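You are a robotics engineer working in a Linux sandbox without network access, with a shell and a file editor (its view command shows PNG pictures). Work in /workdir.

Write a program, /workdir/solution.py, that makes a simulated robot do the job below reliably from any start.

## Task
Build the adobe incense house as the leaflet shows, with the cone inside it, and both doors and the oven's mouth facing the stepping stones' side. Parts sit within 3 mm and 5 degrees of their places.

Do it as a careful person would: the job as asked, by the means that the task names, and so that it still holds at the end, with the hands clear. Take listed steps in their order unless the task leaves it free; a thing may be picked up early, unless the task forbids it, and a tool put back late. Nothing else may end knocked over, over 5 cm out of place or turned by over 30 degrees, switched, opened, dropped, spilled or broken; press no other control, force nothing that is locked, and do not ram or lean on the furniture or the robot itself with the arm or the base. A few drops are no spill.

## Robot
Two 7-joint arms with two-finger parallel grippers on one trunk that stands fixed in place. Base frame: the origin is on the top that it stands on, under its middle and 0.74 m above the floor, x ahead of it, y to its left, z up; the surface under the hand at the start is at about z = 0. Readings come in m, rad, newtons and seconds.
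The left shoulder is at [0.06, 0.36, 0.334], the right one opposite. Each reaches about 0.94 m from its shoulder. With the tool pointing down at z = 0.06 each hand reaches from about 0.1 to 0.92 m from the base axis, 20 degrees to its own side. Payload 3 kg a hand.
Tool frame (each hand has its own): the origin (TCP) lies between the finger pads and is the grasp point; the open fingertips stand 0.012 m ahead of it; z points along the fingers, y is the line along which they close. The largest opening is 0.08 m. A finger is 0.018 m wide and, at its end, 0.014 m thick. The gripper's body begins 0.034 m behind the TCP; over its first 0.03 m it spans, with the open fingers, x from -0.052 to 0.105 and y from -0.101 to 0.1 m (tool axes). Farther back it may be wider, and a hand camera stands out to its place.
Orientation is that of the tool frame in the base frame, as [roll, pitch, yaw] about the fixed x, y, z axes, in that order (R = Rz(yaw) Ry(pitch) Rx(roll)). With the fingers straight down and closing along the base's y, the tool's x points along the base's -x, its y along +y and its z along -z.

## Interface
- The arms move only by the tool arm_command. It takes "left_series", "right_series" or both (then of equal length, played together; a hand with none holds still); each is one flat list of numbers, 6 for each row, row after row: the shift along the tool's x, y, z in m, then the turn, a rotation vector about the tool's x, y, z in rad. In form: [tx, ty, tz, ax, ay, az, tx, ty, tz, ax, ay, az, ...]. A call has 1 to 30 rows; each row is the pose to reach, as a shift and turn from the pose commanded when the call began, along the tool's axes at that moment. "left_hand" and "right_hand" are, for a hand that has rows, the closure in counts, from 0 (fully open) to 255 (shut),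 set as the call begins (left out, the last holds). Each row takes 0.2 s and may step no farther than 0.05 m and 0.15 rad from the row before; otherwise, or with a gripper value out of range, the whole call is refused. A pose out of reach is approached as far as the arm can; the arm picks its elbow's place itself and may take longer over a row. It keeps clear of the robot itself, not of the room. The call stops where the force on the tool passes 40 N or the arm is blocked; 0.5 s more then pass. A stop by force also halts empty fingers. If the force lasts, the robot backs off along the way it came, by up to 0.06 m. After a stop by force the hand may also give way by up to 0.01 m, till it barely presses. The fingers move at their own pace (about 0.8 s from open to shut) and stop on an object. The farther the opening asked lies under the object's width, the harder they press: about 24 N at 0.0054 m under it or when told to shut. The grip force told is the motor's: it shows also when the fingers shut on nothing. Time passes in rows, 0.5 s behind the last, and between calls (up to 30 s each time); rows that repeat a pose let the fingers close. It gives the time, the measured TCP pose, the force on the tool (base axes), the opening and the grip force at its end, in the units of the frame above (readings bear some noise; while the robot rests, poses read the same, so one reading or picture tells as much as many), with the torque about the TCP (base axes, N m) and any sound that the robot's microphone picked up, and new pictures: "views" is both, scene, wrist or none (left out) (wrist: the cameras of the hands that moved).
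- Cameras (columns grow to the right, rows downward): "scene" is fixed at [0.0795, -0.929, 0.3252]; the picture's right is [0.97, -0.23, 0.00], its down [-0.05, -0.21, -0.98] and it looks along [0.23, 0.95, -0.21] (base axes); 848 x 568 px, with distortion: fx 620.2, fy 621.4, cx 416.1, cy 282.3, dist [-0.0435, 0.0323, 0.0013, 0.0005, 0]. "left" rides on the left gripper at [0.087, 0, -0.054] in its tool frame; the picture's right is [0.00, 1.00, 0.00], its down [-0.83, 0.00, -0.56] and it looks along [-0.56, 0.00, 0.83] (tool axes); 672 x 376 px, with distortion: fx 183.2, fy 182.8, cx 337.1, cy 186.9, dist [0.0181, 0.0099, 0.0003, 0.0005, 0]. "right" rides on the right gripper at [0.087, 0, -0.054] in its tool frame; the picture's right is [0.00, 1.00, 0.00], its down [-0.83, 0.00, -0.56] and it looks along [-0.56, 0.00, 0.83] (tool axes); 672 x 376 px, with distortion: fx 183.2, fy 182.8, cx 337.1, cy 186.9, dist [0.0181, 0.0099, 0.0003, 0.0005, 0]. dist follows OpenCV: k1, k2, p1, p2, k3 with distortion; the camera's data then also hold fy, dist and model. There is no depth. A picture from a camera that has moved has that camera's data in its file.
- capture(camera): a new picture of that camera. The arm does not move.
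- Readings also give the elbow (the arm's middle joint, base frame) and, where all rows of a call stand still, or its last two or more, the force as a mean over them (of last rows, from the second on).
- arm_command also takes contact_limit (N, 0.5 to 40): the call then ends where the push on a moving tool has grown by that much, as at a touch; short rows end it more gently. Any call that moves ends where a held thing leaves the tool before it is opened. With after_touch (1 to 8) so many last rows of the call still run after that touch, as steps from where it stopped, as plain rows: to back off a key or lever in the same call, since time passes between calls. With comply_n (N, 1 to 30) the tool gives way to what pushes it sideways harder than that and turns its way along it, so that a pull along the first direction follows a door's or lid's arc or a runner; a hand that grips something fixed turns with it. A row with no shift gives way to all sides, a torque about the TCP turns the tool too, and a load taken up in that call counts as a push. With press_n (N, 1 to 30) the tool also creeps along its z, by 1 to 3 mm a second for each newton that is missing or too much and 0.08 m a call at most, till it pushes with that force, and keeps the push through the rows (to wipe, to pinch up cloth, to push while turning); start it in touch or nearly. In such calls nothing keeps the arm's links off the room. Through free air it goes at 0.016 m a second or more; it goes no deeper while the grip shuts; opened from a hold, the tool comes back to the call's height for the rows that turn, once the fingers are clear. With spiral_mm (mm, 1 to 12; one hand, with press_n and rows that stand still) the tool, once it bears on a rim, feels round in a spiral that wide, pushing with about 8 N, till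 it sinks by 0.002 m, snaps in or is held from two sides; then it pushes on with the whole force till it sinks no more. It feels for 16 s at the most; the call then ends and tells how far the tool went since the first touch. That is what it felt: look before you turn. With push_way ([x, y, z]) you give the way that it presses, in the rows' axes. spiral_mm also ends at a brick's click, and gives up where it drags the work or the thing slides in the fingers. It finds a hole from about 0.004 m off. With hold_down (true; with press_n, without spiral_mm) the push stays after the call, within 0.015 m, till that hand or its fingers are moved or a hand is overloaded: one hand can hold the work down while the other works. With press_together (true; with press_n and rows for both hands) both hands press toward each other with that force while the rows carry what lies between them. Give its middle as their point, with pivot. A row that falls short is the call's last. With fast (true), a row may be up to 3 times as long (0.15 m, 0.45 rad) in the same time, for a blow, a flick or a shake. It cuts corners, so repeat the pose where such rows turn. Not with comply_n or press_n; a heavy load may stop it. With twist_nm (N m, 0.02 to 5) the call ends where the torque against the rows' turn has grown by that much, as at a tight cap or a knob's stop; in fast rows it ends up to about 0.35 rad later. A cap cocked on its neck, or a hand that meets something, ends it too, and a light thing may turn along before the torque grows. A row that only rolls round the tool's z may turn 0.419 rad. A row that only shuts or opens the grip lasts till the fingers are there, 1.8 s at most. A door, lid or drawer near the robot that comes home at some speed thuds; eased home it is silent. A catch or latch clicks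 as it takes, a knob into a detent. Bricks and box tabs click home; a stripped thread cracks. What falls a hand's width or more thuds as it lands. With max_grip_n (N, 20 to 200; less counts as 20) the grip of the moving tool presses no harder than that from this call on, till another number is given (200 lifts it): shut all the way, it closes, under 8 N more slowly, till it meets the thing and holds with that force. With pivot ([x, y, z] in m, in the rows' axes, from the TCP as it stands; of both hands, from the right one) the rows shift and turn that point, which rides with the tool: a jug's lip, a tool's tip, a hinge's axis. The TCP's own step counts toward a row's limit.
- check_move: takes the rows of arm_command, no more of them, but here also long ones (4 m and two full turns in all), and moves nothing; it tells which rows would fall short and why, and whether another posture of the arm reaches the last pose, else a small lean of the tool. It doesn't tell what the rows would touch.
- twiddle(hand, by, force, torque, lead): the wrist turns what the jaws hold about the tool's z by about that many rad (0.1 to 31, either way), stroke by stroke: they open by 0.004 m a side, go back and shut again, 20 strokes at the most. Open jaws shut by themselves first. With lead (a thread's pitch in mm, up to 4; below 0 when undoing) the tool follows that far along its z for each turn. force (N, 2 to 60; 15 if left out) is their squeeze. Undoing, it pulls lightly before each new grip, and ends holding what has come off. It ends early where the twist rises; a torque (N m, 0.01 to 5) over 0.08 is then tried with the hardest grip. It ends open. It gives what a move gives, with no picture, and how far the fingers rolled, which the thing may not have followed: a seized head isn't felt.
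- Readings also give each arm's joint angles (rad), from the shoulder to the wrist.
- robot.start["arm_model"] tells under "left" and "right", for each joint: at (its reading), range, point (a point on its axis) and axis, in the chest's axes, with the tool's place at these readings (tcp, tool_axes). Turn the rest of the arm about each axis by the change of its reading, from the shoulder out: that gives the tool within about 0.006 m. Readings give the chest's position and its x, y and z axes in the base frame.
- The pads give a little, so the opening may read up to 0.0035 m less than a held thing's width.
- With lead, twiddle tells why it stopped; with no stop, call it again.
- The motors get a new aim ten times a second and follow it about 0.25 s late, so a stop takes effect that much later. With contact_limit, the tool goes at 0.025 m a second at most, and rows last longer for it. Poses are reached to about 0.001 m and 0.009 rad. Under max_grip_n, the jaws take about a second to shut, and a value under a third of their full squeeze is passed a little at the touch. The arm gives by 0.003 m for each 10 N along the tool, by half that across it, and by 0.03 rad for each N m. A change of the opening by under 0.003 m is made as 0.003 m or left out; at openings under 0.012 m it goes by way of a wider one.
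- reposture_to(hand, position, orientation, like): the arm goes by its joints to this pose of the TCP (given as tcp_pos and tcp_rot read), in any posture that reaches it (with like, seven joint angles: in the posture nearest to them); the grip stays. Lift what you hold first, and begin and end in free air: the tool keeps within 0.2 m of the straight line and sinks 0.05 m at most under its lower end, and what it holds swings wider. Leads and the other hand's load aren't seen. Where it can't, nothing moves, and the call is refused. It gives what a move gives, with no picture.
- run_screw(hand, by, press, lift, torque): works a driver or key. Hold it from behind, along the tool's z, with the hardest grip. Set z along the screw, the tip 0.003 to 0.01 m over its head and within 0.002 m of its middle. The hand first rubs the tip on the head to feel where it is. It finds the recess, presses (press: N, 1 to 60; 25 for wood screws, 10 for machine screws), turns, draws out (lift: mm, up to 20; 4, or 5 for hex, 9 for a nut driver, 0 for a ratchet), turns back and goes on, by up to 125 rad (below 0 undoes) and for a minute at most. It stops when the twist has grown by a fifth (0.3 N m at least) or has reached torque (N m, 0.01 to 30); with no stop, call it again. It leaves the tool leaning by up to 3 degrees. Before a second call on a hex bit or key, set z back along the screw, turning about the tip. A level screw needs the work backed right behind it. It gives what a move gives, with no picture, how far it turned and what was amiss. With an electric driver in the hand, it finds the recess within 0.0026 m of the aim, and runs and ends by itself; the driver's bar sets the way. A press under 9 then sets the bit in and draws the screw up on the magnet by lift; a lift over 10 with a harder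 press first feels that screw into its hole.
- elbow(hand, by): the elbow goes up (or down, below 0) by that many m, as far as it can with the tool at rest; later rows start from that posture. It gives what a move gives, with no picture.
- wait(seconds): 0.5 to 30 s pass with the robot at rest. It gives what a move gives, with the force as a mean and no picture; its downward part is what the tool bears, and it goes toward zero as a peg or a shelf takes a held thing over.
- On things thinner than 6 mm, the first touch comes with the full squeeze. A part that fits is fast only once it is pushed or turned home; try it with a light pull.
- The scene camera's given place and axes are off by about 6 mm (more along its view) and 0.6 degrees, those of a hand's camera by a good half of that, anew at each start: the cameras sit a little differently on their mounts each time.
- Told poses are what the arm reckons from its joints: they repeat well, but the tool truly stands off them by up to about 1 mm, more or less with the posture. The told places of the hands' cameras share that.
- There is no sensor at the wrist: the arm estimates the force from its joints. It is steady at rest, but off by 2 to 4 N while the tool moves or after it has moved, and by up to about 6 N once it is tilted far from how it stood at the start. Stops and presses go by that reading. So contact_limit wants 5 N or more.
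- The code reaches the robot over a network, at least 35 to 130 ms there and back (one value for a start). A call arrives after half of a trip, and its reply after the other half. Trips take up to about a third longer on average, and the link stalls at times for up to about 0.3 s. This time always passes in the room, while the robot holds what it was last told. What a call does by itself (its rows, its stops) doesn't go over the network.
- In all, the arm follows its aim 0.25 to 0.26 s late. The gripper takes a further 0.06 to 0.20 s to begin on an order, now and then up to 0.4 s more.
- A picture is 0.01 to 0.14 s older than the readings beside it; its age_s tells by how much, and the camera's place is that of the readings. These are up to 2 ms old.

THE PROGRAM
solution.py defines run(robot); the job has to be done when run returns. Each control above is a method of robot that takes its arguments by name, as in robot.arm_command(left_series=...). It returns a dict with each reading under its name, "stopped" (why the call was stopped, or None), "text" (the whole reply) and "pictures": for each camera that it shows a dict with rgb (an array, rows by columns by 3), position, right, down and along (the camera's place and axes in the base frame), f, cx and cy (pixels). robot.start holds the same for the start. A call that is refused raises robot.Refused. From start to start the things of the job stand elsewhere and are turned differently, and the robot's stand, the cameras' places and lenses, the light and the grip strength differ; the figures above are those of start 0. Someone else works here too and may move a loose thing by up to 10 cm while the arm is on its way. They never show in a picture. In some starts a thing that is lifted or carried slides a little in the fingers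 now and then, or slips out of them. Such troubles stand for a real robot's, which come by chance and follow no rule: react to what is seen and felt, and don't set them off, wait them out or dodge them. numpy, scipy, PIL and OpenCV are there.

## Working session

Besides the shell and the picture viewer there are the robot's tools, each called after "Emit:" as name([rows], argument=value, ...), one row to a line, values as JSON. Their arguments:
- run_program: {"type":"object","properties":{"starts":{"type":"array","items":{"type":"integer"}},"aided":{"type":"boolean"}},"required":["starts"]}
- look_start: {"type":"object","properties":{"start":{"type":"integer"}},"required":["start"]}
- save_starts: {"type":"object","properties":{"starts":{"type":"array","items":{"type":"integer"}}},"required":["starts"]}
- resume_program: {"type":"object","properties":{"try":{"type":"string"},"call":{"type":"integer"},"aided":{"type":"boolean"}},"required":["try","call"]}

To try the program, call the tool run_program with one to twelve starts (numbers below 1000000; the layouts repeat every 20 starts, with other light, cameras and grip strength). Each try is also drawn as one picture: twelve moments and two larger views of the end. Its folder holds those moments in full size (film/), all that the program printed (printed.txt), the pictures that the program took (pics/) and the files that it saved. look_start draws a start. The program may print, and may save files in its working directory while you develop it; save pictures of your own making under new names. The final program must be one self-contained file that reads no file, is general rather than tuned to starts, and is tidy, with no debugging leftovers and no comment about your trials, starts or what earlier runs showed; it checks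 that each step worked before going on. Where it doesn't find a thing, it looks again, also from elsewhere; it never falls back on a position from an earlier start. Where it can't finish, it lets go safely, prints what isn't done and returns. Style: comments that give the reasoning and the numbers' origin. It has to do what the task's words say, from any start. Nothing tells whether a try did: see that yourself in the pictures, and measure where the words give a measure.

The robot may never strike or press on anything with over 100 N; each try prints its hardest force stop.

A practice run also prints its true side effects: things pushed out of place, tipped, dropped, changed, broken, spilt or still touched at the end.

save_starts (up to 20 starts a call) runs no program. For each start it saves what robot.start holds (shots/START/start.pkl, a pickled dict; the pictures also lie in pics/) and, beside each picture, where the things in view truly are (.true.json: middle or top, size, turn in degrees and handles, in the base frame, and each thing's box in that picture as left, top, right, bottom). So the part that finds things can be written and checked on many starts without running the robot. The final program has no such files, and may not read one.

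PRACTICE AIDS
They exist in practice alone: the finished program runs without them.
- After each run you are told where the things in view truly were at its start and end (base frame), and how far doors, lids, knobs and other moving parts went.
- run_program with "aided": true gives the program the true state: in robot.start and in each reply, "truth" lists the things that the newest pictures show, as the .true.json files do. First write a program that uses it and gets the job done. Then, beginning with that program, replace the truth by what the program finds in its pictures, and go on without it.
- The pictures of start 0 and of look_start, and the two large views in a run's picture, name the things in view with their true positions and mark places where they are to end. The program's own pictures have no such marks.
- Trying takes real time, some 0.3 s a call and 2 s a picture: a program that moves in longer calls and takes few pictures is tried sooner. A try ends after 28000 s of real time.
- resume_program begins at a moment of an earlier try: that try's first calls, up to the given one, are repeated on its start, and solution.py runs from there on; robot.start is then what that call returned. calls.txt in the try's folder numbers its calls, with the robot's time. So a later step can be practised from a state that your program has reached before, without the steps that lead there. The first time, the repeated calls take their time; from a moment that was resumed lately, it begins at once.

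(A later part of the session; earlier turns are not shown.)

```bash
cd /workdir; sed -n 330,646p src/i_job.py
```

```text
    def take(self, part, arm, grasp, way):
        def target():
            return stance_of(part.at @ grasp.tool, arm.stance[3])

        world, with_heading = self.world, grasp.turning or part.name not in SEEM_ROUND
        arm.grip(grasp.wide)
        arm.go(*way)
        views = [arm.look()]
        world.measure(views, part, with_heading)
        world.check_surroundings(views[0], part)
        views += self.side_views(arm, part)
        world.measure(views, part, with_heading)
        hover, lift = grasp.hover(target()), target() + part.lift * RISE
        if not arm.can_follow([hover, target(), lift, grasp.lifted_clear(lift, part.moved(inverse(grasp.tool)))]):
            raise Trouble(f"the {part.name} is out of the {arm.hand} arm's reach")
        self.along_fingers = grasp.along_fingers
        arm.go(hover)
        if arm.feel(target(), 5 * MM):
            raise Trouble(f"the hand met something on its way down to the {part.name}")
        world.measure(views + [arm.look()], part, with_heading)
        arm.trim(target())
        # Closing centres the part between the pads; the rest of the offset stays.
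        off = (inverse(arm.tool) @ part.at @ grasp.tool)[:3, 3] * (1, 0, 1)
        arm.grip(0)
        print("   grip", part.name, arm.opening, arm.reply[arm.hand + "_grip_force"], arm.reply[arm.hand + "_wrist_force"])  # DEV
        part.in_doubt = True
        # The pads give by up to 3.5 mm.
        if not -4.5 * MM < arm.opening - grasp.width < 2 * MM:
            raise Trouble(f"the fingers closed to {arm.opening / MM:.1f} mm on the {part.name}")
        self.load = load = Load(part, arm, grasp, pose(off) @ inverse(grasp.tool), arm.look(), world.apart_from([part]))
        world.release(part)
        part.views, part.in_doubt = [], False
        self.along_fingers &= not grasp.turning
        arm.go(arm.stance + part.lift * RISE, step=4 * MM)
        arm.go(grasp.lifted_clear(arm.stance, part.moved(load.at)), step=20 * MM)
        self.along_fingers = False

    # ---- Setting a part down

    def carry(self, goals):
        """Bring the load over the easiest of some goals; gives its pose there, or None if none is in reach."""
        load, arm = self.load, self.load.arm
        placing = Placing(goals, Obstacles(self.world.apart_from([load.part])))
        options = list(placing.options(arm, load.part, load.grasp, inverse(load.at)))
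        attempts = Attempts([cost + abs(place[3] - arm.stance[3]) / np.pi for cost, _, place in options], 12)
        for attempt in attempts:
            _, goal, place = options[attempt]
            way = self.find_way(arm, over_place(load.part.moved(load.at), place, self.world), [place])
            if way:
                arm.go(*way)
                return goal
            attempts.shun([arm] * len(options), [option[2] for option in options])
        return None

    def line_up(self, seat=None):
        """Measure how the load lies in the hand, and where its seat is; gives the view and the load's change."""
        load, world = self.load, self.world
        view = load.arm.look()
        change = load.track(view, world.apart_from([load.part]))
        if seat and not load.in_sight:
            raise Trouble(f"the {load.part.name} does not lie in the hand as it should")
        if seat and load.part.at[2, 3] > world.goal(seat)[2, 3] + seat.depth:
            world.measure_house(view)
            world.measure_guides(view, seat)
        elif seat:
            # Lower down, little of the plinth is in view, and the load may be pushing the guides aside.
            record("low", view, world, [])  # DEV
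            world.check_house(view, world.guides(seat))
        return view, change

    def bring_over(self, seat):
        """Carry the load over its seat; gives the turn with which it goes in, or None if it cannot be set in from this hold."""
        for _ in range(3):
            goal = self.carry(self.world.goals(seat))
            if goal is None:
                break
            turn = inverse(self.world.goal(seat)) @ goal
            if np.allclose(self.line_up(seat)[1], np.eye(4)):
                return turn
        return None

    def seat_load(self, seat, turn):
        """Lower the load into its seat, and where it catches on the rim, raise it and try a little aside."""
        load, arm, world = self.load, self.load.arm, self.world

        def over_seat(height, with_guides=True):
            aside = apply(flat_pose(0, 0, arm.stance[3]), (*nudge, 0)) * MM + world.plinth.at[:3, 1] * give_way
            goal = world.goal(seat) if with_guides else world.plinth.at @ seat.at
            return load.stance_for(pose(aside + (0, 0, height)) @ goal @ turn)

        # A short wall goes down between the long ones, which topple if they are pushed 2 mm at the foot.
        # Higher up they only lean, so it stops twice to see that, and gives way.
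        between_walls = seat.kind == "short wall"
        stops, nudges = ([30 * MM, 10 * MM], NUDGES[1:6]) if between_walls else ([], NUDGES[1:])
        nudge, give_way, upright, caught = NUDGES[0], 0.0, None, False
        height = seat.depth + 4 * MM
        arm.go(raised(over_seat(height), arm.stance[2]))
        if arm.feel(over_seat(height), 5 * MM):
            raise Trouble(f"the {seat.name} met something above its place")
        while nudges or not caught:
            view, change = self.line_up(seat)
            if caught:
                # The rim has tipped up the side that caught on it, if the part has swivelled at all.
                side = np.sign(change[0, 2]) * (abs(change[0, 2]) > 1.5 * DEG)
                nudge = nudges.pop(np.argmin([rank - 4 * side * along for rank, (along, _) in enumerate(nudges)]))
            if between_walls:
                spread = world.wall_spread(view)
                upright = spread if upright is None else upright
                lean = spread - upright
                print("     lean", lean * 1000)  # DEV
                # Two walls that seem to lean the same way show only the camera's error.
                pushed = min(lean.max(), lean.sum())
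                if pushed > 1 * MM:
                    give_way += (1, -1)[lean.argmax()] * (pushed * (height + 2 * MM) / (60 * MM) + 0.4 * MM)
                    give_way = np.clip(give_way, -1.5 * MM, 1.5 * MM)
            arm.trim(over_seat(height))
            aim = next((stop for stop in stops if stop < height - 5 * MM), -1.5 * MM)
            arm.feel(over_seat(aim), 2.5 * MM if aim > 0 else 1 * MM)
            left = arm.stance[2] - over_seat(0)[2]
            print(f"   lowered {seat.name}: {left / MM:.1f} mm left", nudge, f"{give_way / MM:.1f}")  # DEV
            # On its seat's rim a part stands 6 mm high at least; after a slide in the fingers its height may be 3 mm off.
            if left < (3.8 * MM if between_walls else min(0.63 * seat.depth, 6 * MM)):
                if seat.kind in ("beam", "roof", "room", "chimney"):
                    # The hand drifts by a millimetre as it touches down, and the play of part on part adds up to over 3 mm.
                    # So these are eased up and shifted to their true places; the room and the chimney take the roof along.
                    arm.go(arm.stance + 2.5 * MM * RISE)
                    arm.trim(over_seat(left + 0.7 * MM, with_guides=False))
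                return
            caught = left > aim + 3 * MM
            height = left + 3 * MM if caught else aim
            if caught:
                arm.go(over_seat(height), step=2 * MM)
        raise Trouble(f"the {seat.name} does not go in")

    def let_go(self, at, base, lift):
        """Open the fingers, which lets the part settle to the pose `at`, and rise."""
        load, arm, part = self.load, self.load.arm, self.load.part
        part.at, part.level, part.base, part.lift = at, at[2, 3], base, lift
        arm.grip(load.grasp.loose)
        self.load = None
        arm.go(raised(arm.stance, arm.stance[2] + 40 * MM, load.grasp.turning), step=5 * MM)

    def set_aside(self):
        """Set the load on open table, to be taken anew."""
        load, arm, part, world = self.load, self.load.arm, self.load.part, self.world
        goal = self.carry(spots_aside(self.arms, part, world))
        if goal is None:
            raise Trouble(f"there is no free spot for the {part.name}")
        view = self.line_up()[0]
        world.check_surroundings(view, part)
        spot = apply(goal, part.shape.centre)[:2]
        if not world.is_bare([view], part, spot, if_hidden=True):
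            world.taken_spots.append(spot)
            raise Trouble(f"something is on the spot meant for the {part.name}")
        arm.feel(load.stance_for(lifted(goal, 12 * MM)), 5 * MM)
        self.line_up()
        # A part that has slid in the fingers unseen touches down early.
        arm.feel(load.stance_for(lifted(goal, -3 * MM)), 1 * MM)
        if arm.stance[2] - load.stance_for(goal)[2] > (12 * MM if load.in_sight else part.shape.radius):
            raise Trouble(f"the {part.name} met something above the table")
        held = arm.tool @ load.at
        if load.grasp.turning or not load.in_sight or tilt_of(held) > 5 * DEG:
            self.let_go(held, None, FREE_LIFT)
            part.in_doubt = True
        else:
            self.let_go(flat_pose(*held[:2, 3], yaw_of(held)), None, FREE_LIFT)
            part.heading_known &= part.name != "oven"
            part.views = [arm.look()]
            world.measure(part.views, part, part.name not in SEEM_ROUND)
        self.go_home(arm)
        if part.in_doubt:
            self.find_strays()

    def measure_seated(self, view, part):
        world = self.world
        world.measure_house(view, [part])
        # A part that went all the way down lies within its seat's play, which is large only along a beam.
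        shifts = np.array([2 if part.name == "beam" else 0.7, 0.7, 0.3]) * MM
        turns = np.array([1, 1, 0 if part.name in SEEM_ROUND else 2]) * DEG
        freedom = refit([view], [part], world.apart_from([part]), part.at @ pose(part.shape.centre), shifts, turns)
        record("seated", view, world, [freedom])  # DEV
        if freedom.support < 0.5:
            part.in_doubt = True
            raise Trouble(f"the {part.name} is not seen in its place")

    def measure_twist(self, part):
        """A part that seems round to the hand's camera may have twisted in the fingers unseen: look at its front."""
        before, part.heading_known = part.at, False
        twist = yaw_of(part.at @ inverse(before)) if self.learn_heading(part) else 0
        # The position is known better from before, when it was measured in one picture with the plinth.
        part.at, part.heading_known = before @ flat_pose(0, 0, twist), True

    def check_seat(self, arm, seat, part):
        """Take the part as seated if it is seen to be; otherwise it stays loose, to be set in anew."""
        world = self.world
        self.measure_seated(arm.look(), part)
        self.go_home(arm)
        if part.name in SEEM_ROUND and part.name in LOOK_ALIKE_WAYS:
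            self.measure_twist(part)
        print(f"   seated {seat.name}: {world.misfit(seat, part):.2f}", show(inverse(world.plinth.at @ seat.at) @ part.at))  # DEV
        # The first tries leave a margin for the measurement's error.
        if world.misfit(seat, part) < (0.75 if self.refits[seat] < 2 else 1):
            world.seated[seat.name] = part
        else:
            self.refits[seat] += 1
            print(f"The {seat.name} sits too far off its place; setting it in anew.")

    # ---- The leaflet's steps

    def advance(self, seat):
        """Take a part and set it in the seat, or else aside."""
        if self.load:
            return self.set_aside()
        self.fetch(seat)
        if not self.load:
            return
        turn = self.bring_over(seat)
        if turn is None:
            return self.set_aside()
        load, arm, part = self.load, self.load.arm, self.load.part
        self.seat_load(seat, turn)
        held = arm.tool @ load.at
        self.let_go(flat_pose(*held[:2, 3], yaw_of(held), self.world.goal(seat)[2, 3]), self.world.plinth, seat.depth + 5 * MM)
        self.check_seat(arm, seat, part)
        if not self.world.open_seats():
            # A last look over the whole; whatever has left its seat is set in again.
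            self.survey()

    def way_out(self, arm):
        """Up from among the things. An arm that is folded too tightly for that moves away from its shoulder as well."""
        def clearance(way):
            return min(5 * MM, *(obstacles.hand_gap(at, arm.opening) for at in steps_along(arm.stance, way, 0.02, 1)))

        low, obstacles = arm.stance + FREE_LIFT * RISE, Obstacles(self.world.apart_from([]), ())
        way = [low, raised(low, max(0.11, low[2] + 0.02), self.along_fingers)]
        outward = np.r_[unit(low[:2] - SHOULDER[arm.hand]), 0]
        others = [[at + stance(*apply(flat_pose(0, 0, turn * DEG), outward * length)) for at in way]
                  for length in (0.015, 0.03, 0.06) for turn in (0, -50, 50)]
        return way if arm.can_follow(way) else next(filter(arm.can_follow, sorted(others, key=clearance, reverse=True)), way)

    def withdraw(self, arm):
        """Back out of wherever the hand is. An empty one goes on home."""
        load = self.load_of(arm)
        if load and arm.opening < load.grasp.width - 4.5 * MM:
            print(f"The {load.part.name} has slipped out of the fingers.")
            load.part.at = arm.tool @ load.at
            self.world.lose(load.part)
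            self.load = load = None
        if not arm.at_home:
            if not load and arm.reply[arm.hand + "_grip_force"] > 5:
                arm.grip(min(arm.opening + 8 * MM, FULL_OPENING))
            if arm.stance[2] < 0.17:
                arm.go(*self.way_out(arm), step=8 * MM)
            self.along_fingers = False
            if not load:
                self.go_home(arm)

    def recover(self, first_try):
        """Back out, put the load down and look over everything anew; tells whether all is found.

        Where it is unsure what lies about, the load waits in the hand."""
        for arm in self.arms:
            self.withdraw(arm)
        if self.load and first_try and not self.world.plinth.in_doubt:
            self.set_aside()
        if self.load:
            self.go_home(self.load.arm)
            self.load.part.at = self.load.arm.tool @ self.load.at
        return self.survey()

    def build(self):
        self.park_at_start()
        self.first_survey()
        # A heap of four fallen walls takes a dozen moves to sort out; a mishap counts threefold, a vain search more.
        patience, troubles = dict.fromkeys(SEATS, 36), int(not self.world.all_found())
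        while self.world.open_seats():
            seat = self.world.open_seats()[0]
            patience[seat] -= 1
            if patience[seat] < 0 or max(arm.reply["time_s"] for arm in self.arms) > TIME_LIMIT:
                raise Trouble(f"too many tries, the last ones at the {seat.name}")
            print("==", seat.name, max(arm.reply["time_s"] for arm in self.arms))  # DEV
            try:
                if not troubles:
                    self.advance(seat)
                elif not self.recover(troubles == 1):
                    patience[seat] -= 8
                troubles = 0
            except Trouble as trouble:
                print(f"Looking again: {trouble}.")
                patience[seat] -= 2
                troubles += 1
                for arm in self.arms:
                    arm.setbacks += [] if arm.at_home else [arm.stance]

    def leave(self):
        """Put down what is still held, and take the hands away."""
        for _ in range(4):
            try:
                for arm in self.arms:
                    self.withdraw(arm)
                if self.load:
                    self.set_aside()
                return
            except Trouble as trouble:
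                print(f"While clearing away: {trouble}.")


def run(robot):
    builder = Builder(robot)
    try:
        builder.build()
    except Trouble as trouble:
        print(f"Giving up: {trouble}.")
    builder.leave()
    missing = [seat.name for seat in builder.world.open_seats()]
    print("Not done: " + ", ".join(missing) + "." if missing else "The house is built.")
```

```bash
cd /workdir; cat src/h_world.py
```

```text
# ----------------------------------------------------------------------------
# What is on the table, and where each part belongs
# ----------------------------------------------------------------------------

WORK_AREA = (0.0, 0.62, -0.56, 0.55)
FREE_LIFT = 12 * MM
# Parts whose outline fits at several headings, though only one of them is right.
LOOK_ALIKE_WAYS = {"door wall": 2, "roof": 2, "room": 4, "oven": 24, "cactus": 2}
# The things to find, large ones first, and what lies in the slots of each (kind, x, y, z in mm).
INVENTORY = [("leaflet", []), ("leaflet", []), ("plinth", []),
             ("rack", [("door wall", 0, -44, 9), ("plain wall", 0, 0, 9), ("short wall", -36, 44, 9), ("short wall", 36, 44, 9)]),
             ("board", [("beam", 0, y, 14) for y in (-38, 0, 38)]),
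             ("barrel", []), ("roof", []), ("room", []), ("cactus", []), ("oven", []), ("holder", []), ("chimney", []), ("cone", [])]
# A leaflet is found by its lower edge: paper on one side, table on the other.
LEAFLET_FOOT = Shape([block((-24, 24), (-235, 235), (0, 4), "table"), block((0, 25), (-210, 210), (0, 4), "cream")])
# Beyond the work area stand other kits, which are not looked at, with their leaflets at the back.
UNSURVEYED = [Thing("unsurveyed", Shape([block((0, 900), ys, (0, 120), ""), block((450, 900), ys, (0, 265), "")]), np.eye(4))
              for ys in ((-900, -590), (590, 900))]


class Seat:
    """A place in the house: the pose in the plinth's frame, and how deep the part sinks in there.

    Guides are the parts that bound it along the plinth's x and y. They have play of their own,
    so the seat goes with them."""

    def __init__(self, name, kind, at, z, depth, turn=0, guides=((), ())):
        self.name, self.kind, self.depth, self.guides = name, kind, depth * MM, guides
        self.at = flat_pose(at[0] * MM, at[1] * MM, turn * DEG, z * MM)
        ways = 24 if kind in ROUND else 1 if kind in LOOK_ALIKE_WAYS else 2
        self.turns = [flat_pose(0, 0, 2 * np.pi * way / ways) for way in range(ways)]


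def in_house(x, y):
    return HOUSE_AT[0] + x, HOUSE_AT[1] + y


LONG_WALLS, SHORT_WALLS = ("door wall", "plain wall"), ("left wall", "right wall")
# The leaflet's steps, in its order. In the 14 mm plinth the slots are 6 mm deep, the round recesses 7 mm.
SEATS = [
    Seat("incense holder", "holder", HOUSE_AT, 7, 7),
    Seat("incense cone", "cone", HOUSE_AT, 15, 8, guides=(["incense holder"],) * 2),
    Seat("door wall", "door wall", in_house(0, -33), 8, 6),
    Seat("plain wall", "plain wall", in_house(0, 33), 8, 6),
    Seat("left wall", "short wall", in_house(-51, 0), 8, 66.7, 90, ((), LONG_WALLS)),
    Seat("right wall", "short wall", in_house(51, 0), 8, 66.7, 90, ((), LONG_WALLS)),
    Seat("left beam", "beam", in_house(-26, 0), 54, 20.7, 90, (LONG_WALLS, ())),
    Seat("right beam", "beam", in_house(26, 0), 54, 20.7, 90, (LONG_WALLS, ())),
    Seat("middle beam", "beam", in_house(0, 0), 54, 20.7, 90, (LONG_WALLS, ())),
    Seat("flat roof", "roof", HOUSE_AT, 64, 10.7, guides=(SHORT_WALLS, LONG_WALLS)),
    Seat("upper room", "room", in_house(*BLOCK_AT), 70.4, 14.2, guides=(["flat roof"],) * 2),
    Seat("chimney pot", "chimney", in_house(*SPIGOT_AT), 70.4, 9.3, guides=(["flat roof"],) * 2),
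    # The oven before the cactus, which would be in the hand's way.
    Seat("dome oven", "oven", OVEN_AT, 7, 7),
    Seat("cactus", "cactus", CACTUS_AT, 7, 7),
]


class Item(Thing):
    """A thing of the job, and what is known of it."""

    def __init__(self, kind, at, base=None):
        super().__init__(kind, SHAPES[kind], at)
        self.base = base  # The item that it stands on and moves with.
        self.level = at[2, 3]  # The height of what it stands on.
        self.found = False
        self.in_doubt = False  # It may have left its place or fallen over, and needs a close look.
        self.lift = FREE_LIFT  # How far it has to go straight up before it is free.
        self.views = []  # The views that show it where it is now.
        self.heading_known = kind not in LOOK_ALIKE_WAYS

    @property
    def upright(self):
        return tilt_of(self.at) < 6 * DEG


def at_rest(part, bases):
    """A fitted pose without its noise: if it is nearly square to the table, then quite so, and on what it nearly touches.

    A beam's roll and a round part's spin cannot be seen, and are set level."""
    axes, middle = part.at[:3, :3], part.shape.centre
    if part.name == "beam":
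        axes = axes @ pose(turn=X * np.arctan2(-axes[2, 1], axes[2, 2]))[:3, :3]
    elif part.name in ROUND + ("oven",) and abs(axes[2, 2]) < 0.99:
        axes = axes @ flat_pose(0, 0, np.arctan2(-axes[2, 0], axes[2, 1]))[:3, :3]
    up = axes @ axes[2].round()
    square = np.linalg.norm(up - Z) < 2.5 * DEG
    if square:
        axes = pose(turn=np.cross(up, Z))[:3, :3] @ axes
    at = pose(part.centre, Rotation.from_matrix(axes).as_rotvec()) @ pose(-middle)
    points = part.moved(at).points
    gap = np.min(points[:, 2] - top_heights(bases, points))
    return lifted(at, -gap) if square and abs(gap) < 2 * MM else at


def levelled(group):
    """Copies of a base and of what it carries, standing square on the table."""
    at = group[0].at
    change = flat_pose(*at[:2, 3], yaw_of(at)) @ inverse(at) if group[0].name not in HOLDS else np.eye(4)
    return [item.moved(change @ item.at) for item in group]


class World:
    def __init__(self):
        self.items, self.seated = [], {}
        self.views, self.overviews = [], []  # Of the latest survey.
        self.taken_spots = []  # Where a close view has shown something that the survey did not.
        self.chance = np.random.default_rng(0)
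        for kind, riders in INVENTORY:
            # Until it is found, a thing is as likely to be anywhere round the middle of the work area.
            base = Item(kind, flat_pose(np.mean(WORK_AREA[:2]), 0))
            self.items += [base] + [Item(name, base.at @ pose(np.array(at) * MM), base) for name, *at in riders]
        self.parts = [item for item in self.items if item.name in HOLDS]
        self.plinth = next(item for item in self.items if item.name == "plinth")

    def apart_from(self, things):
        return [item for item in self.items if item.found and item not in things] + UNSURVEYED

    def occluders(self, things):
        return [thing for thing in self.apart_from(things) if thing not in UNSURVEYED]

    def group(self, base):
        return [base] + [item for item in self.items if item.base is base]

    def loose(self, kind):
        """The parts of a kind that are yet to be placed; one that sits badly in the house comes before all others."""
        parts = [item for item in self.items if item.name == kind and item.found and item not in self.seated.values()]
        return [part for part in parts if part.base is self.plinth] or parts

    def strays(self, kind):
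        """Parts that have fallen over, or lie on the plinth out of their turn; the topmost first."""
        return sorted((part for part in self.parts if part.found and part not in self.seated.values()
                       and (not part.upright or part.base is self.plinth and part.name != kind)), key=lambda part: -part.centre[2])

    def all_found(self):
        return all(item.found for item in self.parts + [self.plinth])

    def open_seats(self):
        return [seat for seat in SEATS if seat.name not in self.seated]

    def built_from(self, seat):
        """The parts that sit in this seat and in later ones, in the leaflet's order."""
        return [self.seated[other.name] for other in SEATS[SEATS.index(seat):] if other.name in self.seated]

    def goal(self, seat):
        """Where the seat is now, in the base frame."""
        at = seat.at.copy()
        for axis, guides in enumerate(seat.guides):
            shifts = [(inverse(self.plinth.at) @ self.seated[other.name].at - other.at)[axis, 3]
                      for other in SEATS if other.name in guides and other.name in self.seated]
            at[axis, 3] += np.mean(shifts) if shifts else 0
        return self.plinth.at @ at

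    def guides(self, seat):
        return [part for name, part in self.seated.items() if any(name in names for names in seat.guides)]

    def goals(self, seat):
        return [(0, self.goal(seat) @ turn) for turn in seat.turns]

    def is_bare(self, views, part, point, if_hidden=False):
        """Whether the views show nothing but table where the part would stand, and round it."""
        radius = part.shape.radius / MM + 12
        patch = Thing("patch", Shape([turned([(radius, 0), (radius, 0.5)], "shaded table", sides=12)]), flat_pose(*point[:2]))
        area, share = colour_match(views, [patch], self.apart_from([])).get("shaded table", (0, 0))
        return share > 0.8 if area > 100 else if_hidden

    def free_spots(self, part):
        """Goals (cost, pose) on open table; turned as in the house, the part is easiest to take on from there."""
        obstacles = Obstacles(self.apart_from([]))
        radius = part.shape.radius / MM
        probe = Shape([turned([(radius, 0), (radius, 10)], "", sides=12)])
        ranked = []
        for x, y in itertools.product(np.arange(0.2, 0.45, 0.02), np.arange(-0.32, 0.46, 0.02)):
            room = obstacles.gap([Thing("probe", probe, flat_pose(x, y))], 120 * MM, table=False)
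            if room > 12 * MM:
                ranked.append((max(70 * MM - room, 0) / (20 * MM) + np.hypot(x - 0.32, y / 2) / 0.08, room, x, y))
        spots = []
        for cost, room, x, y in sorted(ranked):
            # To stand a fallen part up, the hand has to lie over, with its whole width near the table.
            cost += 0 if part.upright else (120 * MM - room) / (10 * MM)
            if len(spots) < 9 and all(np.hypot(x - a, y - b) > 0.07 for *_, a, b in spots + self.taken_spots[-3:]):
                spots += [(cost, x, y)] * int(self.is_bare(self.views, part, (x, y)))
        yaw = yaw_of(self.plinth.at)
        # A little chance keeps a part from going to and fro between two spots, neither of which serves.
        return [(cost + abs(turn) / 45 * (part.upright and part.name in LOOK_ALIKE_WAYS) + self.chance.uniform(0, 2),
                 flat_pose(x, y, yaw + turn * DEG)) for cost, x, y in spots for turn in range(-180, 180, 30)]

    def misfit(self, seat, part):
        """How far a part is off its seat, as a share of the 3 mm and 5 degrees that are allowed."""
        offs = [inverse(self.plinth.at @ seat.at @ turn) @ part.at for turn in seat.turns]
        centre = part.shape.centre
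        off = min(offs, key=lambda matrix: abs(yaw_of(matrix)))
        angle = tilt_of(off) if part.name in ROUND else Rotation.from_matrix(off[:3, :3]).magnitude()
        return max(np.linalg.norm(apply(off, centre) - centre) / (3 * MM), angle / (5 * DEG))

    def update(self, views, held=None):
        """Check all that is known against a survey's views, and search them for the rest."""
        self.views, self.overviews = views, [Overview(view) for view in views]
        self.plinth.in_doubt = False
        groups = [self.group(item) for item in self.items if item.base is None and item is not held]
        moved = [group for group in groups if group[0].found and not self.still_there(views, group)]
        for group in moved:
            print("  not where it was:", group[0].name)  # DEV
            group[0].in_doubt = group[0].name in HOLDS
            for item in group:
                item.found = False
        for group in groups:
            if not group[0].found:
                self.search(group)
        for group in moved:
            # A base that is found nowhere else has lost some of what it carried, or lies under it.
            for item in group:
                item.found |= group[0].name not in HOLDS
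        for part in self.items:
            if part.found and part.base and not self.shown(views, part):
                print("  has left its base:", part.name)  # DEV
                part.in_doubt = True

    def still_there(self, views, group):
        trial, others = levelled(group), self.apart_from(group)
        showing = nearest_views(views, trial, others, 5)
        if not showing or group[0].name == "leaflet":
            return True
        if settle(showing, trial, others) < 0.62:
            return False
        for item, fitted in zip(group, trial):
            item.at = fitted.at
        return True

    def shown(self, views, part):
        """Whether the views leave the part's pose unrefuted. Chance edges bear out up to half of an outline."""
        others = self.apart_from([part])
        seen, support = borne_out(nearest_views(views, [part], others, 5), part, others)
        print(f"     shown {part.name} {seen:.0f} {support:.2f}")  # DEV
        return seen < 50 or support > 0.6

    def search(self, group):
        base = group[0]
        level = flat_pose(*base.at[:2, 3], yaw_of(base.at)) if len(group) > 1 else base.at
        template = [item.moved(inverse(level) @ item.at) for item in group]
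        others = self.occluders(group)
        if base.name == "leaflet":
            # A leaflet is only to be kept clear of, so a poorer fit will do.
            needed = 0.45
            trial, support = locate(self.overviews, template, others, (0.35, 0.62, -0.9, 0.4), np.arange(-15, 16, 3) * DEG,
                                    [Thing("leaflet", LEAFLET_FOOT, np.eye(4))])
        else:
            needed = 0.66
            turns = [0] if base.name in ROUND + ("oven",) else np.arange(0, 360, 10) * DEG
            # A part that was seen before has not gone far, and the neighbouring kits have things of its colour.
            near = np.repeat(base.centre[:2], 2) + np.tile((-0.25, 0.25), 2)
            area = np.clip(near, np.repeat(WORK_AREA[::2], 2), np.repeat(WORK_AREA[1::2], 2)) if base.in_doubt else WORK_AREA
            trial, support = locate(self.overviews, template, others, area, turns)
        print("  search", base.name, f"{support:.2f}", show(trial[0].at) if trial else None)  # DEV
        if support < needed:
            return
        for item, fitted in zip(group, trial):
            item.at, item.found, item.views = fitted.at, True, list(self.views)
            item.heading_known = item.name not in LOOK_ALIKE_WAYS or item in self.seated.values()
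        base.level, base.lift = 0.0, FREE_LIFT

    def likely_places(self):
        """Where a close look is due: at each part in doubt, then wherever a lost one may lie."""
        yield from (part.centre * (1, 1, 0) for part in self.parts if part.found and part.in_doubt)
        for part in self.parts:
            if not part.found:
                yield from colour_spots(self.overviews, part, self.occluders([]))
                yield part.centre * (1, 1, 0)

    def release(self, part):
        """The part is no longer on its base, nor in a seat."""
        part.base = None
        self.seated = {name: other for name, other in self.seated.items() if other is not part}

    def lose(self, part):
        self.release(part)
        part.found, part.in_doubt = False, True

    def identify(self, views, point, held):
        """Sort out what lies round a point, from close views of it."""
        def away(thing):
            return np.linalg.norm((thing.centre - point)[:2])

        for base in self.items:
            if base.found and base.name not in HOLDS and away(base) < 0.2:
                self.still_there(views, self.group(base))
        for part in self.parts:
            if part.found and part is not held and away(part) < 0.15:
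                if (part.in_doubt and away(part) < 0.06) or not self.shown(views, part):
                    self.confirm(views, part)
        overviews = [Overview(view) for view in views]
        while lost := {part.name: part for part in sorted(self.parts, key=away, reverse=True) if not part.found}:
            # The clearest is taken first, and then counts as hiding part of the others.
            results = [(*recognise(overviews, part, self.occluders([]), point), part) for part in lost.values()]
            print("  identify", show(pose(point)), *[f"| {p.name} {e:.0f} {s:.2f} {show(t.at) if t else ''}" for e, s, t, p in results])  # DEV
            evidence, support, trial, part = max(results, key=lambda result: result[0] * (result[1] > 0.7))
            # A look-alike has just over 70 % of a small outline on edges.
            if support <= 0.7 or evidence * (support - 0.6) < 9:
                break
            part.heading_known = part.name not in LOOK_ALIKE_WAYS
            self.register(views, part, trial)
            # Seen from one side only, a pose is not to be trusted yet.
            part.in_doubt = away(part) > 0.06

    def confirm(self, views, part):
        """Keep a part that is still on its base, if perhaps nudged; any other has to be recognised anew."""
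        trial, base = part.moved(part.at), part.base
        fit(views, [freedom := Freedom([trial], pose(part.centre), [2 * MM] * 3, [3 * DEG] * 3)], self.apart_from([part]))
        print(f"  confirm {part.name} {freedom.seen:.0f} {freedom.support:.2f}", show(trial.at @ inverse(part.at)))  # DEV
        self.lose(part)
        if base and freedom.support > 0.7:
            self.register(views, part, trial)

    def register(self, views, part, trial):
        """Take a part as lying like the trial, on the base that is under it, and in a seat if it sits there."""
        bases = [item for item in self.items if item.found and item.name in ("plinth", "rack", "board")]
        part.at = at = at_rest(trial, bases)
        part.level, part.lift, part.views = at[2, 3], FREE_LIFT, list(views)
        part.found, part.in_doubt = True, False
        part.base = next((base for base in bases if top_heights([base], part.centre[None])[0] > 0), None)
        if part.upright and not part.heading_known:
            part.heading_known = self.judge_heading(part) and part.name != "oven"
        for seat in self.open_seats():
            if seat.kind == part.name and np.linalg.norm((self.goal(seat) - at)[:3, 3]) < 15 * MM:
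                part.lift = seat.depth + 5 * MM
                if part.heading_known and self.misfit(seat, part) < 0.85:
                    self.seated[seat.name] = part
        print("  registered", part.name, show(part.at), part.base and part.base.name, part in self.seated.values())  # DEV

    def judge_heading(self, part):
        """Turn the part to the heading that its views bear out; tells whether they leave no doubt."""
        others = self.apart_from([part])
        views = nearest_views(part.views, [part], others, 6)
        margin = heading_margin(views, part, others, LOOK_ALIKE_WAYS[part.name])
        settle(views, [part], others)
        print("  heading", part.name, f"{margin:.0f}", show(part.at))  # DEV
        # Wrong headings lead by up to 5, from noise alone.
        return margin > 14

    def measure(self, views, part, with_heading=True):
        """Fit a resting part to close views."""
        before = part.at
        part.at = lifted(before, part.level - before[2, 3])
        freedom = refit(views, [part], self.apart_from([part]), pose(part.centre),
                        (5 * MM, 5 * MM, 0.7 * MM), (0, 0, 8 * DEG * with_heading))
        record("measure " + part.name, views[-1], self, [freedom])  # DEV
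        # The newest view counts by itself too: the part may have been moved since the others were taken.
        seen, support = borne_out(views[-1:], part, self.apart_from([part]))
        print(f"       newest {seen:.0f} {support:.2f}")  # DEV
        if freedom.support < 0.6 or (seen > 25 and support < 0.5):
            part.at, part.in_doubt = before, True
            raise Trouble(f"the {part.name} is not where it was seen")

    def measure_house(self, view, without=()):
        """Fit the plinth and all on it to a view. A slight tilt takes up what is left of the camera's error."""
        house = [item for item in self.group(self.plinth) if item not in without]
        trial = levelled(house)
        whole = refit([view], trial, self.apart_from(house), trial[0].at, (3 * MM, 3 * MM, 1 * MM), np.array([0.3, 0.3, 2]) * DEG)
        if whole.support < 0.6:
            record("house", view, self, [whole])  # DEV
            self.plinth.in_doubt = True
            raise Trouble("the plinth is not where it was seen")
        for item, fitted in zip(house, trial):
            item.at = fitted.at
        record("house", view, self, [whole])  # DEV
        self.check_house(view, without)

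    def check_house(self, view, without=()):
        """Make sure that the plinth and each part on it are where they are taken to be."""
        for item in self.group(self.plinth):
            outline = visible_outline(view, item, self.apart_from([item]))
            # Marks are left out, as they vanish against the house's dark inside.
            outline = [column[~outline[4]] for column in outline]
            points = apply(item.at, outline[0])
            if len(points) > 30 and item not in without:
                reach = max(2.5, view.focal[0] * MM / np.median(np.linalg.norm(points - view.eye, axis=1)))
                # Chance edges bear out up to half of an outline; a true one has over 80 %, unless little of it is in view.
                if np.mean(measure_edges(view, item, outline, reach)[2] > 0) < (0.6 if len(points) > 100 else 0.45):
                    item.in_doubt = True
                    raise Trouble(f"the {item.name} is no longer in its place")

    def measure_guides(self, view, seat):
        guides = self.guides(seat)
        if guides:
            freedoms = [Freedom([guide], guide.at, (0.4 * MM, 0.4 * MM, 0), (0, 0, 0.4 * DEG)) for guide in guides]
            fit([view], freedoms, self.apart_from(guides), (2.5, 2))
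            record("guides", None, self, freedoms)  # DEV

    def wall_spread(self, view):
        """How far out the top of each long wall leans from the house's middle."""
        walls = [self.seated[name] for name in LONG_WALLS]
        trials = [wall.moved(wall.at) for wall in walls]
        for wall, trial in zip(walls, trials):
            refit([view], [trial], self.apart_from([wall]), wall.at @ pose((0, 0, 6 * MM)), (0, 0, 0), (3 * DEG, 0, 0))
        tops = [apply(inverse(self.plinth.at) @ trial.at, (0, 0, 66 * MM)) for trial in trials]
        return np.abs(np.array(tops)[:, 1] - HOUSE_AT[1] * MM)

    def check_surroundings(self, view, part):
        """Someone may have moved a neighbour, perhaps into the hand's way."""
        for base in self.items:
            if base.found and base.base is None and base is not part and base.name not in ("leaflet", "barrel"):
                group = self.group(base)
                area, share = max(colour_match([view], group, self.apart_from(group)).values(), default=(0, 1))
                if area > 150 and share < 0.6: print(f"     neighbour {base.name} {area:.0f} {share:.2f}")  # DEV
                if area > 150 and share < 0.15 and np.linalg.norm(base.centre - view.eye) < 0.35:
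                    raise Trouble(f"the {base.name} is not where it was seen")
```

```bash
cd /workdir; cat src/c_shapes.py; head -c 1500 runs/029_start206/calls.txt; wc runs/029_start20*/calls.txt; ls runs/029_start206; ls runs/029_start206/pics | wc -l
```

```text
# ----------------------------------------------------------------------------
# The kit. Sizes (mm) are measured on the parts. Each part's frame has its origin under
# its middle and its axes as they lie in the finished house: x along the plinth toward
# the oven's end, -y toward the stepping stones.
# ----------------------------------------------------------------------------

HOUSE_AT, OVEN_AT, CACTUS_AT = (-36, 14), (66, -30), (68, 34)
STONES = [(-60.5, -37), (-52, -49), (-35, -55.7), (-17, -54.7), (1.5, -51.7), (19.5, -53.7)]
BLOCK_AT, SPIGOT_AT = (-18, 0), (27, 4)


def rod(start, end, radius, colour):
    ball = np.vstack([circle(0, 0, radius * np.sin(a), radius * np.cos(a), 12) for a in np.linspace(-1.3, 1.3, 6)])
    return Piece(np.vstack([ball + start, ball + end]), colour)


def teal_panel(xs, zs, y):
    """A painted door or window, standing 1 mm out of a front face."""
    rim = [(xs[a], y - 1, zs[b]) for a, b in ((0, 0), (1, 0), (1, 1), (0, 1), (0, 0))]
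    return block(xs, (y - 1, y + 1), zs, "teal"), Mark(rim, (0, -1, 0), "adobe")


def make_plinth():
    x, y = HOUSE_AT
    rims = [rectangle(x, y - 33, 14, 71.6, 11.6), rectangle(x, y + 33, 14, 51.6, 11.6),
            rectangle(x - 51, y, 14, 11.6, 31.6), rectangle(x + 51, y, 14, 11.6, 31.6),
            circle(x, y, 14, 16.8), circle(*OVEN_AT, 14, 21.8), circle(*CACTUS_AT, 14, 13.8)]
    stones = [turned([(6, 13), (6, 14.3)], "tile", *at, sides=12) for at in STONES]
    return Shape([block((-105, 105), (-68, 68), (0, 14), "sand", 2)] + stones,
                 [Mark(rim, Z, "sand") for rim in rims])


def back_opening(xs, zs):
    return Mark([(xs[a], 5, zs[b]) for a, b in ((0, 0), (0, 1), (1, 1), (1, 0), (0, 0))], Y, "adobe")


def make_long_wall(half_tab, panels=(), openings=()):
    """A wall on a 6 mm tab, with three notches for the beams."""
    pieces = [block((-56, 56), (-5, 5), (6, 47), "adobe", 1.8), block((-half_tab, half_tab), (-5, 5), (0, 12), "adobe", 0.5)]
    pieces += [block(xs, (-5, 5), (36, 66.7), "adobe", 1.8) for xs in ((-56, -31.8), (-20.5, -5.7), (5.7, 20.5), (31.8, 56))]
    return Shape(pieces + [piece for piece, _ in panels], [rim for _, rim in panels] + list(openings))


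def make_room():
    panels = [teal_panel((-13.3, -2.5), (2.2, 21.2), -18), teal_panel((5, 13.7), (12.2, 20.4), -18)]
    return Shape([block((-21, 21), (-18, 18), (0, 33.3), "adobe", 2.3)] + [piece for piece, _ in panels],
                 [rim for _, rim in panels] + [Mark(rectangle(0, 0, 0, 19.4, 19.4)[::-1], -Z, "adobe")])


def make_oven():
    def radius(z):
        return 20.9 * np.sqrt(1 - (np.maximum(z - 17, 0) / 23.1) ** 2)

    heights = np.r_[0, 17 + 23.1 * np.sin(np.linspace(0, 1.5, 9))]
    arch = np.linspace(0, np.pi, 13)
    x, z = np.r_[7.3, 7.3 * np.cos(arch), -7.3], np.r_[10, 17.5 + 7.3 * np.sin(arch), 10]
    rim = np.c_[x, -np.sqrt(radius(z) ** 2 - x ** 2), z]
    # From above the lit sill shows through the foot of the mouth; only the top is always black.
    dark = Piece([(a, -radius(c) * depth, c) for a, c in ((-6, 18), (6, 18), (-3.5, 23.5), (3.5, 23.5))
                  for depth in (0.85, 1.005)], "soot")
    return Shape([turned(list(zip(radius(heights), heights)), "cream"), dark], [Mark(rim, unit(rim * (1, 1, 0)), "cream")])


def make_cactus():
    pieces = [turned([(12.2, 0), (12.9, 1), (12.9, 20.4)], "tile"), rod((0, 0, 15), (0, 0, 62.3), 6.5, "green")]
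    for x, elbow, top in ((12.8, 43.3, 55.4), (-12.8, 36.3, 48.2)):
        pieces += [rod((0, 0, elbow), (x, 0, elbow), 3.7, "green"), rod((x, 0, elbow), (x, 0, top), 3.7, "green")]
    return Shape(pieces)


SHAPES = {
    "plinth": make_plinth(),
    "holder": Shape([turned([(15.1, 0), (16.1, 1), (16.1, 14.8), (15.1, 15.8)], "blue")],
                    [Mark(circle(0, 0, 15.8, 8.4), Z, "blue")]),
    "cone": Shape([turned([(7.3, 0), (7.3, 17.3), (1.3, 32)], "char")]),
    "door wall": make_long_wall(35, [teal_panel((-33, -10.5), (8.5, 42), -5), teal_panel((14.5, 34), (20.5, 39.7), -5)],
                                [back_opening((-30, -13.5), (11.5, 39)), back_opening((17.5, 31), (23.5, 36.7))]),
    "plain wall": make_long_wall(25),
    "short wall": Shape([block((-27, 27), (-5, 5), (6, 66.7), "adobe", 1.8), block((-15, 15), (-5, 5), (0, 12), "adobe", 0.5)]),
    "beam": Shape([block((-52, 52), (-5, 5), (0, 10), "timber", (1.2, 2.6, 2.6))]),
    "roof": Shape([block((-45, 45), (-27, 27), (0, 6.6), "tile", 1.8), block((-27, -9), (-9, 9), (3, 20.6), "tile", 1.2),
                   turned([(6, 3), (6, 14.7), (5, 15.7)], "tile", *SPIGOT_AT)],
                  [Mark(circle(*SPIGOT_AT, 15.7, 3), Z, "tile"), Mark(circle(*SPIGOT_AT, 0, 3)[::-1], -Z, "tile")]),
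    "room": make_room(),
    "chimney": Shape([turned([(9.8, 0), (10.5, 1), (11.1, 12.2), (9.7, 19.8)], "cream"),
                      turned([(9.7, 19.8), (10.2, 23), (10.7, 26)], "cream")],
                     [Mark(circle(0, 0, 26, 6.8), Z, "cream"), Mark(circle(0, 0, 0, 6.8)[::-1], -Z, "cream")]),
    "oven": make_oven(),
    "cactus": make_cactus(),
    # What the walls and the beams dry on.
    "rack": Shape([block((-69.7, 69.7), (-64, 64), (0, 15.3), "sand", 0.8)]),
    "board": Shape([block((-42, 42), (-55, 55), (0, 6), "sand", 0.5)]
                   + [block((x - 5, x + 5), (-55, 55), (0, 14), "sand", 0.5) for x in (-30, 30)]),
    # The tall things near the kit: leaflets on their stands, and a neighbouring kit's steel tube.
    "leaflet": Shape([Piece([(x, y, z) for y in (-210, 210) for x, z in ((0, 0), (135, 265), (193, 0))], "cream")]),
    "barrel": Shape([turned([(25.5, 0), (25.5, 16), (18, 21)], "steel", sides=16),
                     turned([(18, 0), (18, 100)], "steel", sides=16),
                     turned([(14, 90), (14, 100.05)], "bore", sides=16)],
                    [Mark(circle(0, 0, 100, 14.5), Z, "steel")]),
}

ROUND = ("holder", "cone", "chimney", "barrel")
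# Seen from where the hand holds them, the outlines of these tell nothing of their heading.
SEEM_ROUND = ROUND + ("oven", "cactus")

# The hand in the tool frame: the data sheet's outline, divided up as the cameras show it.
FINGER = Shape([block((-9.3, 9.3), (0, 14.3), (-8, 12), "hand"),
                Piece([(x, y, z) for x in (-10.5, 10.5) for y, z in ((6, -8), (15, -8), (27, -34), (14, -34))], "hand"),
                block((-10.5, 10.5), (0, 27), (-36, -27), "hand")])
PALM = Shape([block((-31, 31), (-101, 101), (-105, -34), "hand", 6)])
FITTINGS = Shape([block((-52, -25), (-22, 22), (-90, -42), "hand"), block((72, 110), (-16, 16), (-88, -48), "hand"),
                  block((25, 80), (-12, 12), (-110, -62), "hand"),
                  turned([(50, -105), (62, -130), (62, -300)], "hand", sides=12)])
# Three corners of a finger's dark pad, as the hand's own camera sees them.
PAD_CORNERS = np.array([(8.8, 9.3, 8.7), (8.8, 9.4, -5.4), (-8.8, 8.4, -6.25)])

SHOULDER = {hand: np.array([0.06, 0.36 * side]) for hand, side in SIDE.items()}
ARM_FOOT = Shape([turned([(74, 0), (70, 60), (58, 140)], "robot", sides=16), turned([(60, 0), (62, 400)], "robot", sides=16),
                  Piece([(x, y * side, z) for side in (-1, 1)
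                         for x, y, z in ((0, 74, 0), (-130, 95, 0), (-130, 50, 90), (0, 55, 110))], "robot")])
MAST = Thing("robot", Shape([Piece(np.vstack([circle(0, 0, 0, 36, 12), circle(-90, 0, 400, 36, 12)]), "robot")]), np.eye(4))
BODY = [MAST] + [Thing("robot", ARM_FOOT, flat_pose(*at)) for at in SHOULDER.values()]
# The controller keeps a hand about 30 mm off the arms' feet and shoulders.
ARM_SPACE = Shape([turned([(92, 0), (92, 160)], "robot", sides=24), turned([(92, 160), (118, 260), (118, 400)], "robot", sides=16)])
KEEP_OUT = [MAST] + [Thing("robot", ARM_SPACE, flat_pose(*at)) for at in SHOULDER.values()]


def hand_things(tool, opening):
    """The palm and the two fingers."""
    return [Thing("hand", PALM, tool), Thing("hand", FINGER, tool @ flat_pose(0, opening / 2)),
            Thing("hand", FINGER, tool @ flat_pose(0, -opening / 2, np.pi))]


def make(kind, at):
    return Thing(kind, SHAPES[kind], at)


1 4.9 s arm_command
2 6.3 s reposture_to
3 11.8 s arm_command
4 13.6 s arm_command
5 14.4 s reposture_to
6 17.8 s arm_command
7 18.8 s wait
8 18.9 s capture
9 20.9 s arm_command
10 21.9 s wait
11 22.0 s capture
12 23.9 s arm_command
13 25.0 s wait
14 25.0 s capture
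15 27.0 s arm_command
16 28.1 s wait
17 28.1 s capture
18 29.9 s arm_command
19 30.9 s wait
20 31.0 s capture
21 34.2 s arm_command
22 35.2 s wait
23 35.3 s capture
24 44.0 s arm_command
25 45.4 s arm_command
26 46.4 s wait
27 46.4 s capture
28 50.4 s arm_command
29 51.5 s wait
30 51.5 s capture
31 55.5 s arm_command
32 56.6 s wait
33 56.6 s capture
34 58.2 s arm_command
35 64.7 s arm_command
36 67.9 s arm_command
37 70.3 s reposture_to
38 73.6 s arm_command
39 74.7 s wait
40 74.7 s capture
41 76.7 s arm_command
42 77.8 s wait
43 77.8 s capture
44 79.8 s arm_command
45 80.9 s wait
46 80.9 s capture
47 83.0 s arm_command
48 84.0 s wait
49 84.0 s capture
50 85.8 s arm_command
51 86.9 s wait
52 87.0 s capture
53 90.2 s arm_command
54 91.3 s wait
55 91.4 s capture
56 101.8 s arm_command
57 103.3 s arm_command
58 104.4 s wait
59 104.4 s capture
60 108.4 s arm_command
61 109.5 s wait
62 109.5 s capture
63 113.5 s arm_command
64 114.5 s wait
65 114.6 s capture
66 116.2 s arm_command
67 122.3 s arm_command
68 125.5 s arm_command
69 128.0 s reposture_to
70 158.1 s check_move
71 158.2 s check_move
72 159.3 s arm_command
73 164.7 s arm_command
74 165.7 s wait
75 165.8 s capture
76 166.2 s check_move
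77 169.8 s arm_command
78    922   3688  20455 runs/029_start200/calls.txt
   891   3564  19637 runs/029_start201/calls.txt
  1284   5136  28795 runs/029_start202/calls.txt
  1019   4076  22552 runs/029_start203/calls.txt
   969   3876  21500 runs/029_start204/calls.txt
  1070   4280  23803 runs/029_start205/calls.txt
   814   3256  17924 runs/029_start206/calls.txt
   776   3104  17065 runs/029_start207/calls.txt
  7745  30980 171731 total
calls.txt
film
film.png
pics
printed.txt
solution.py
290
```

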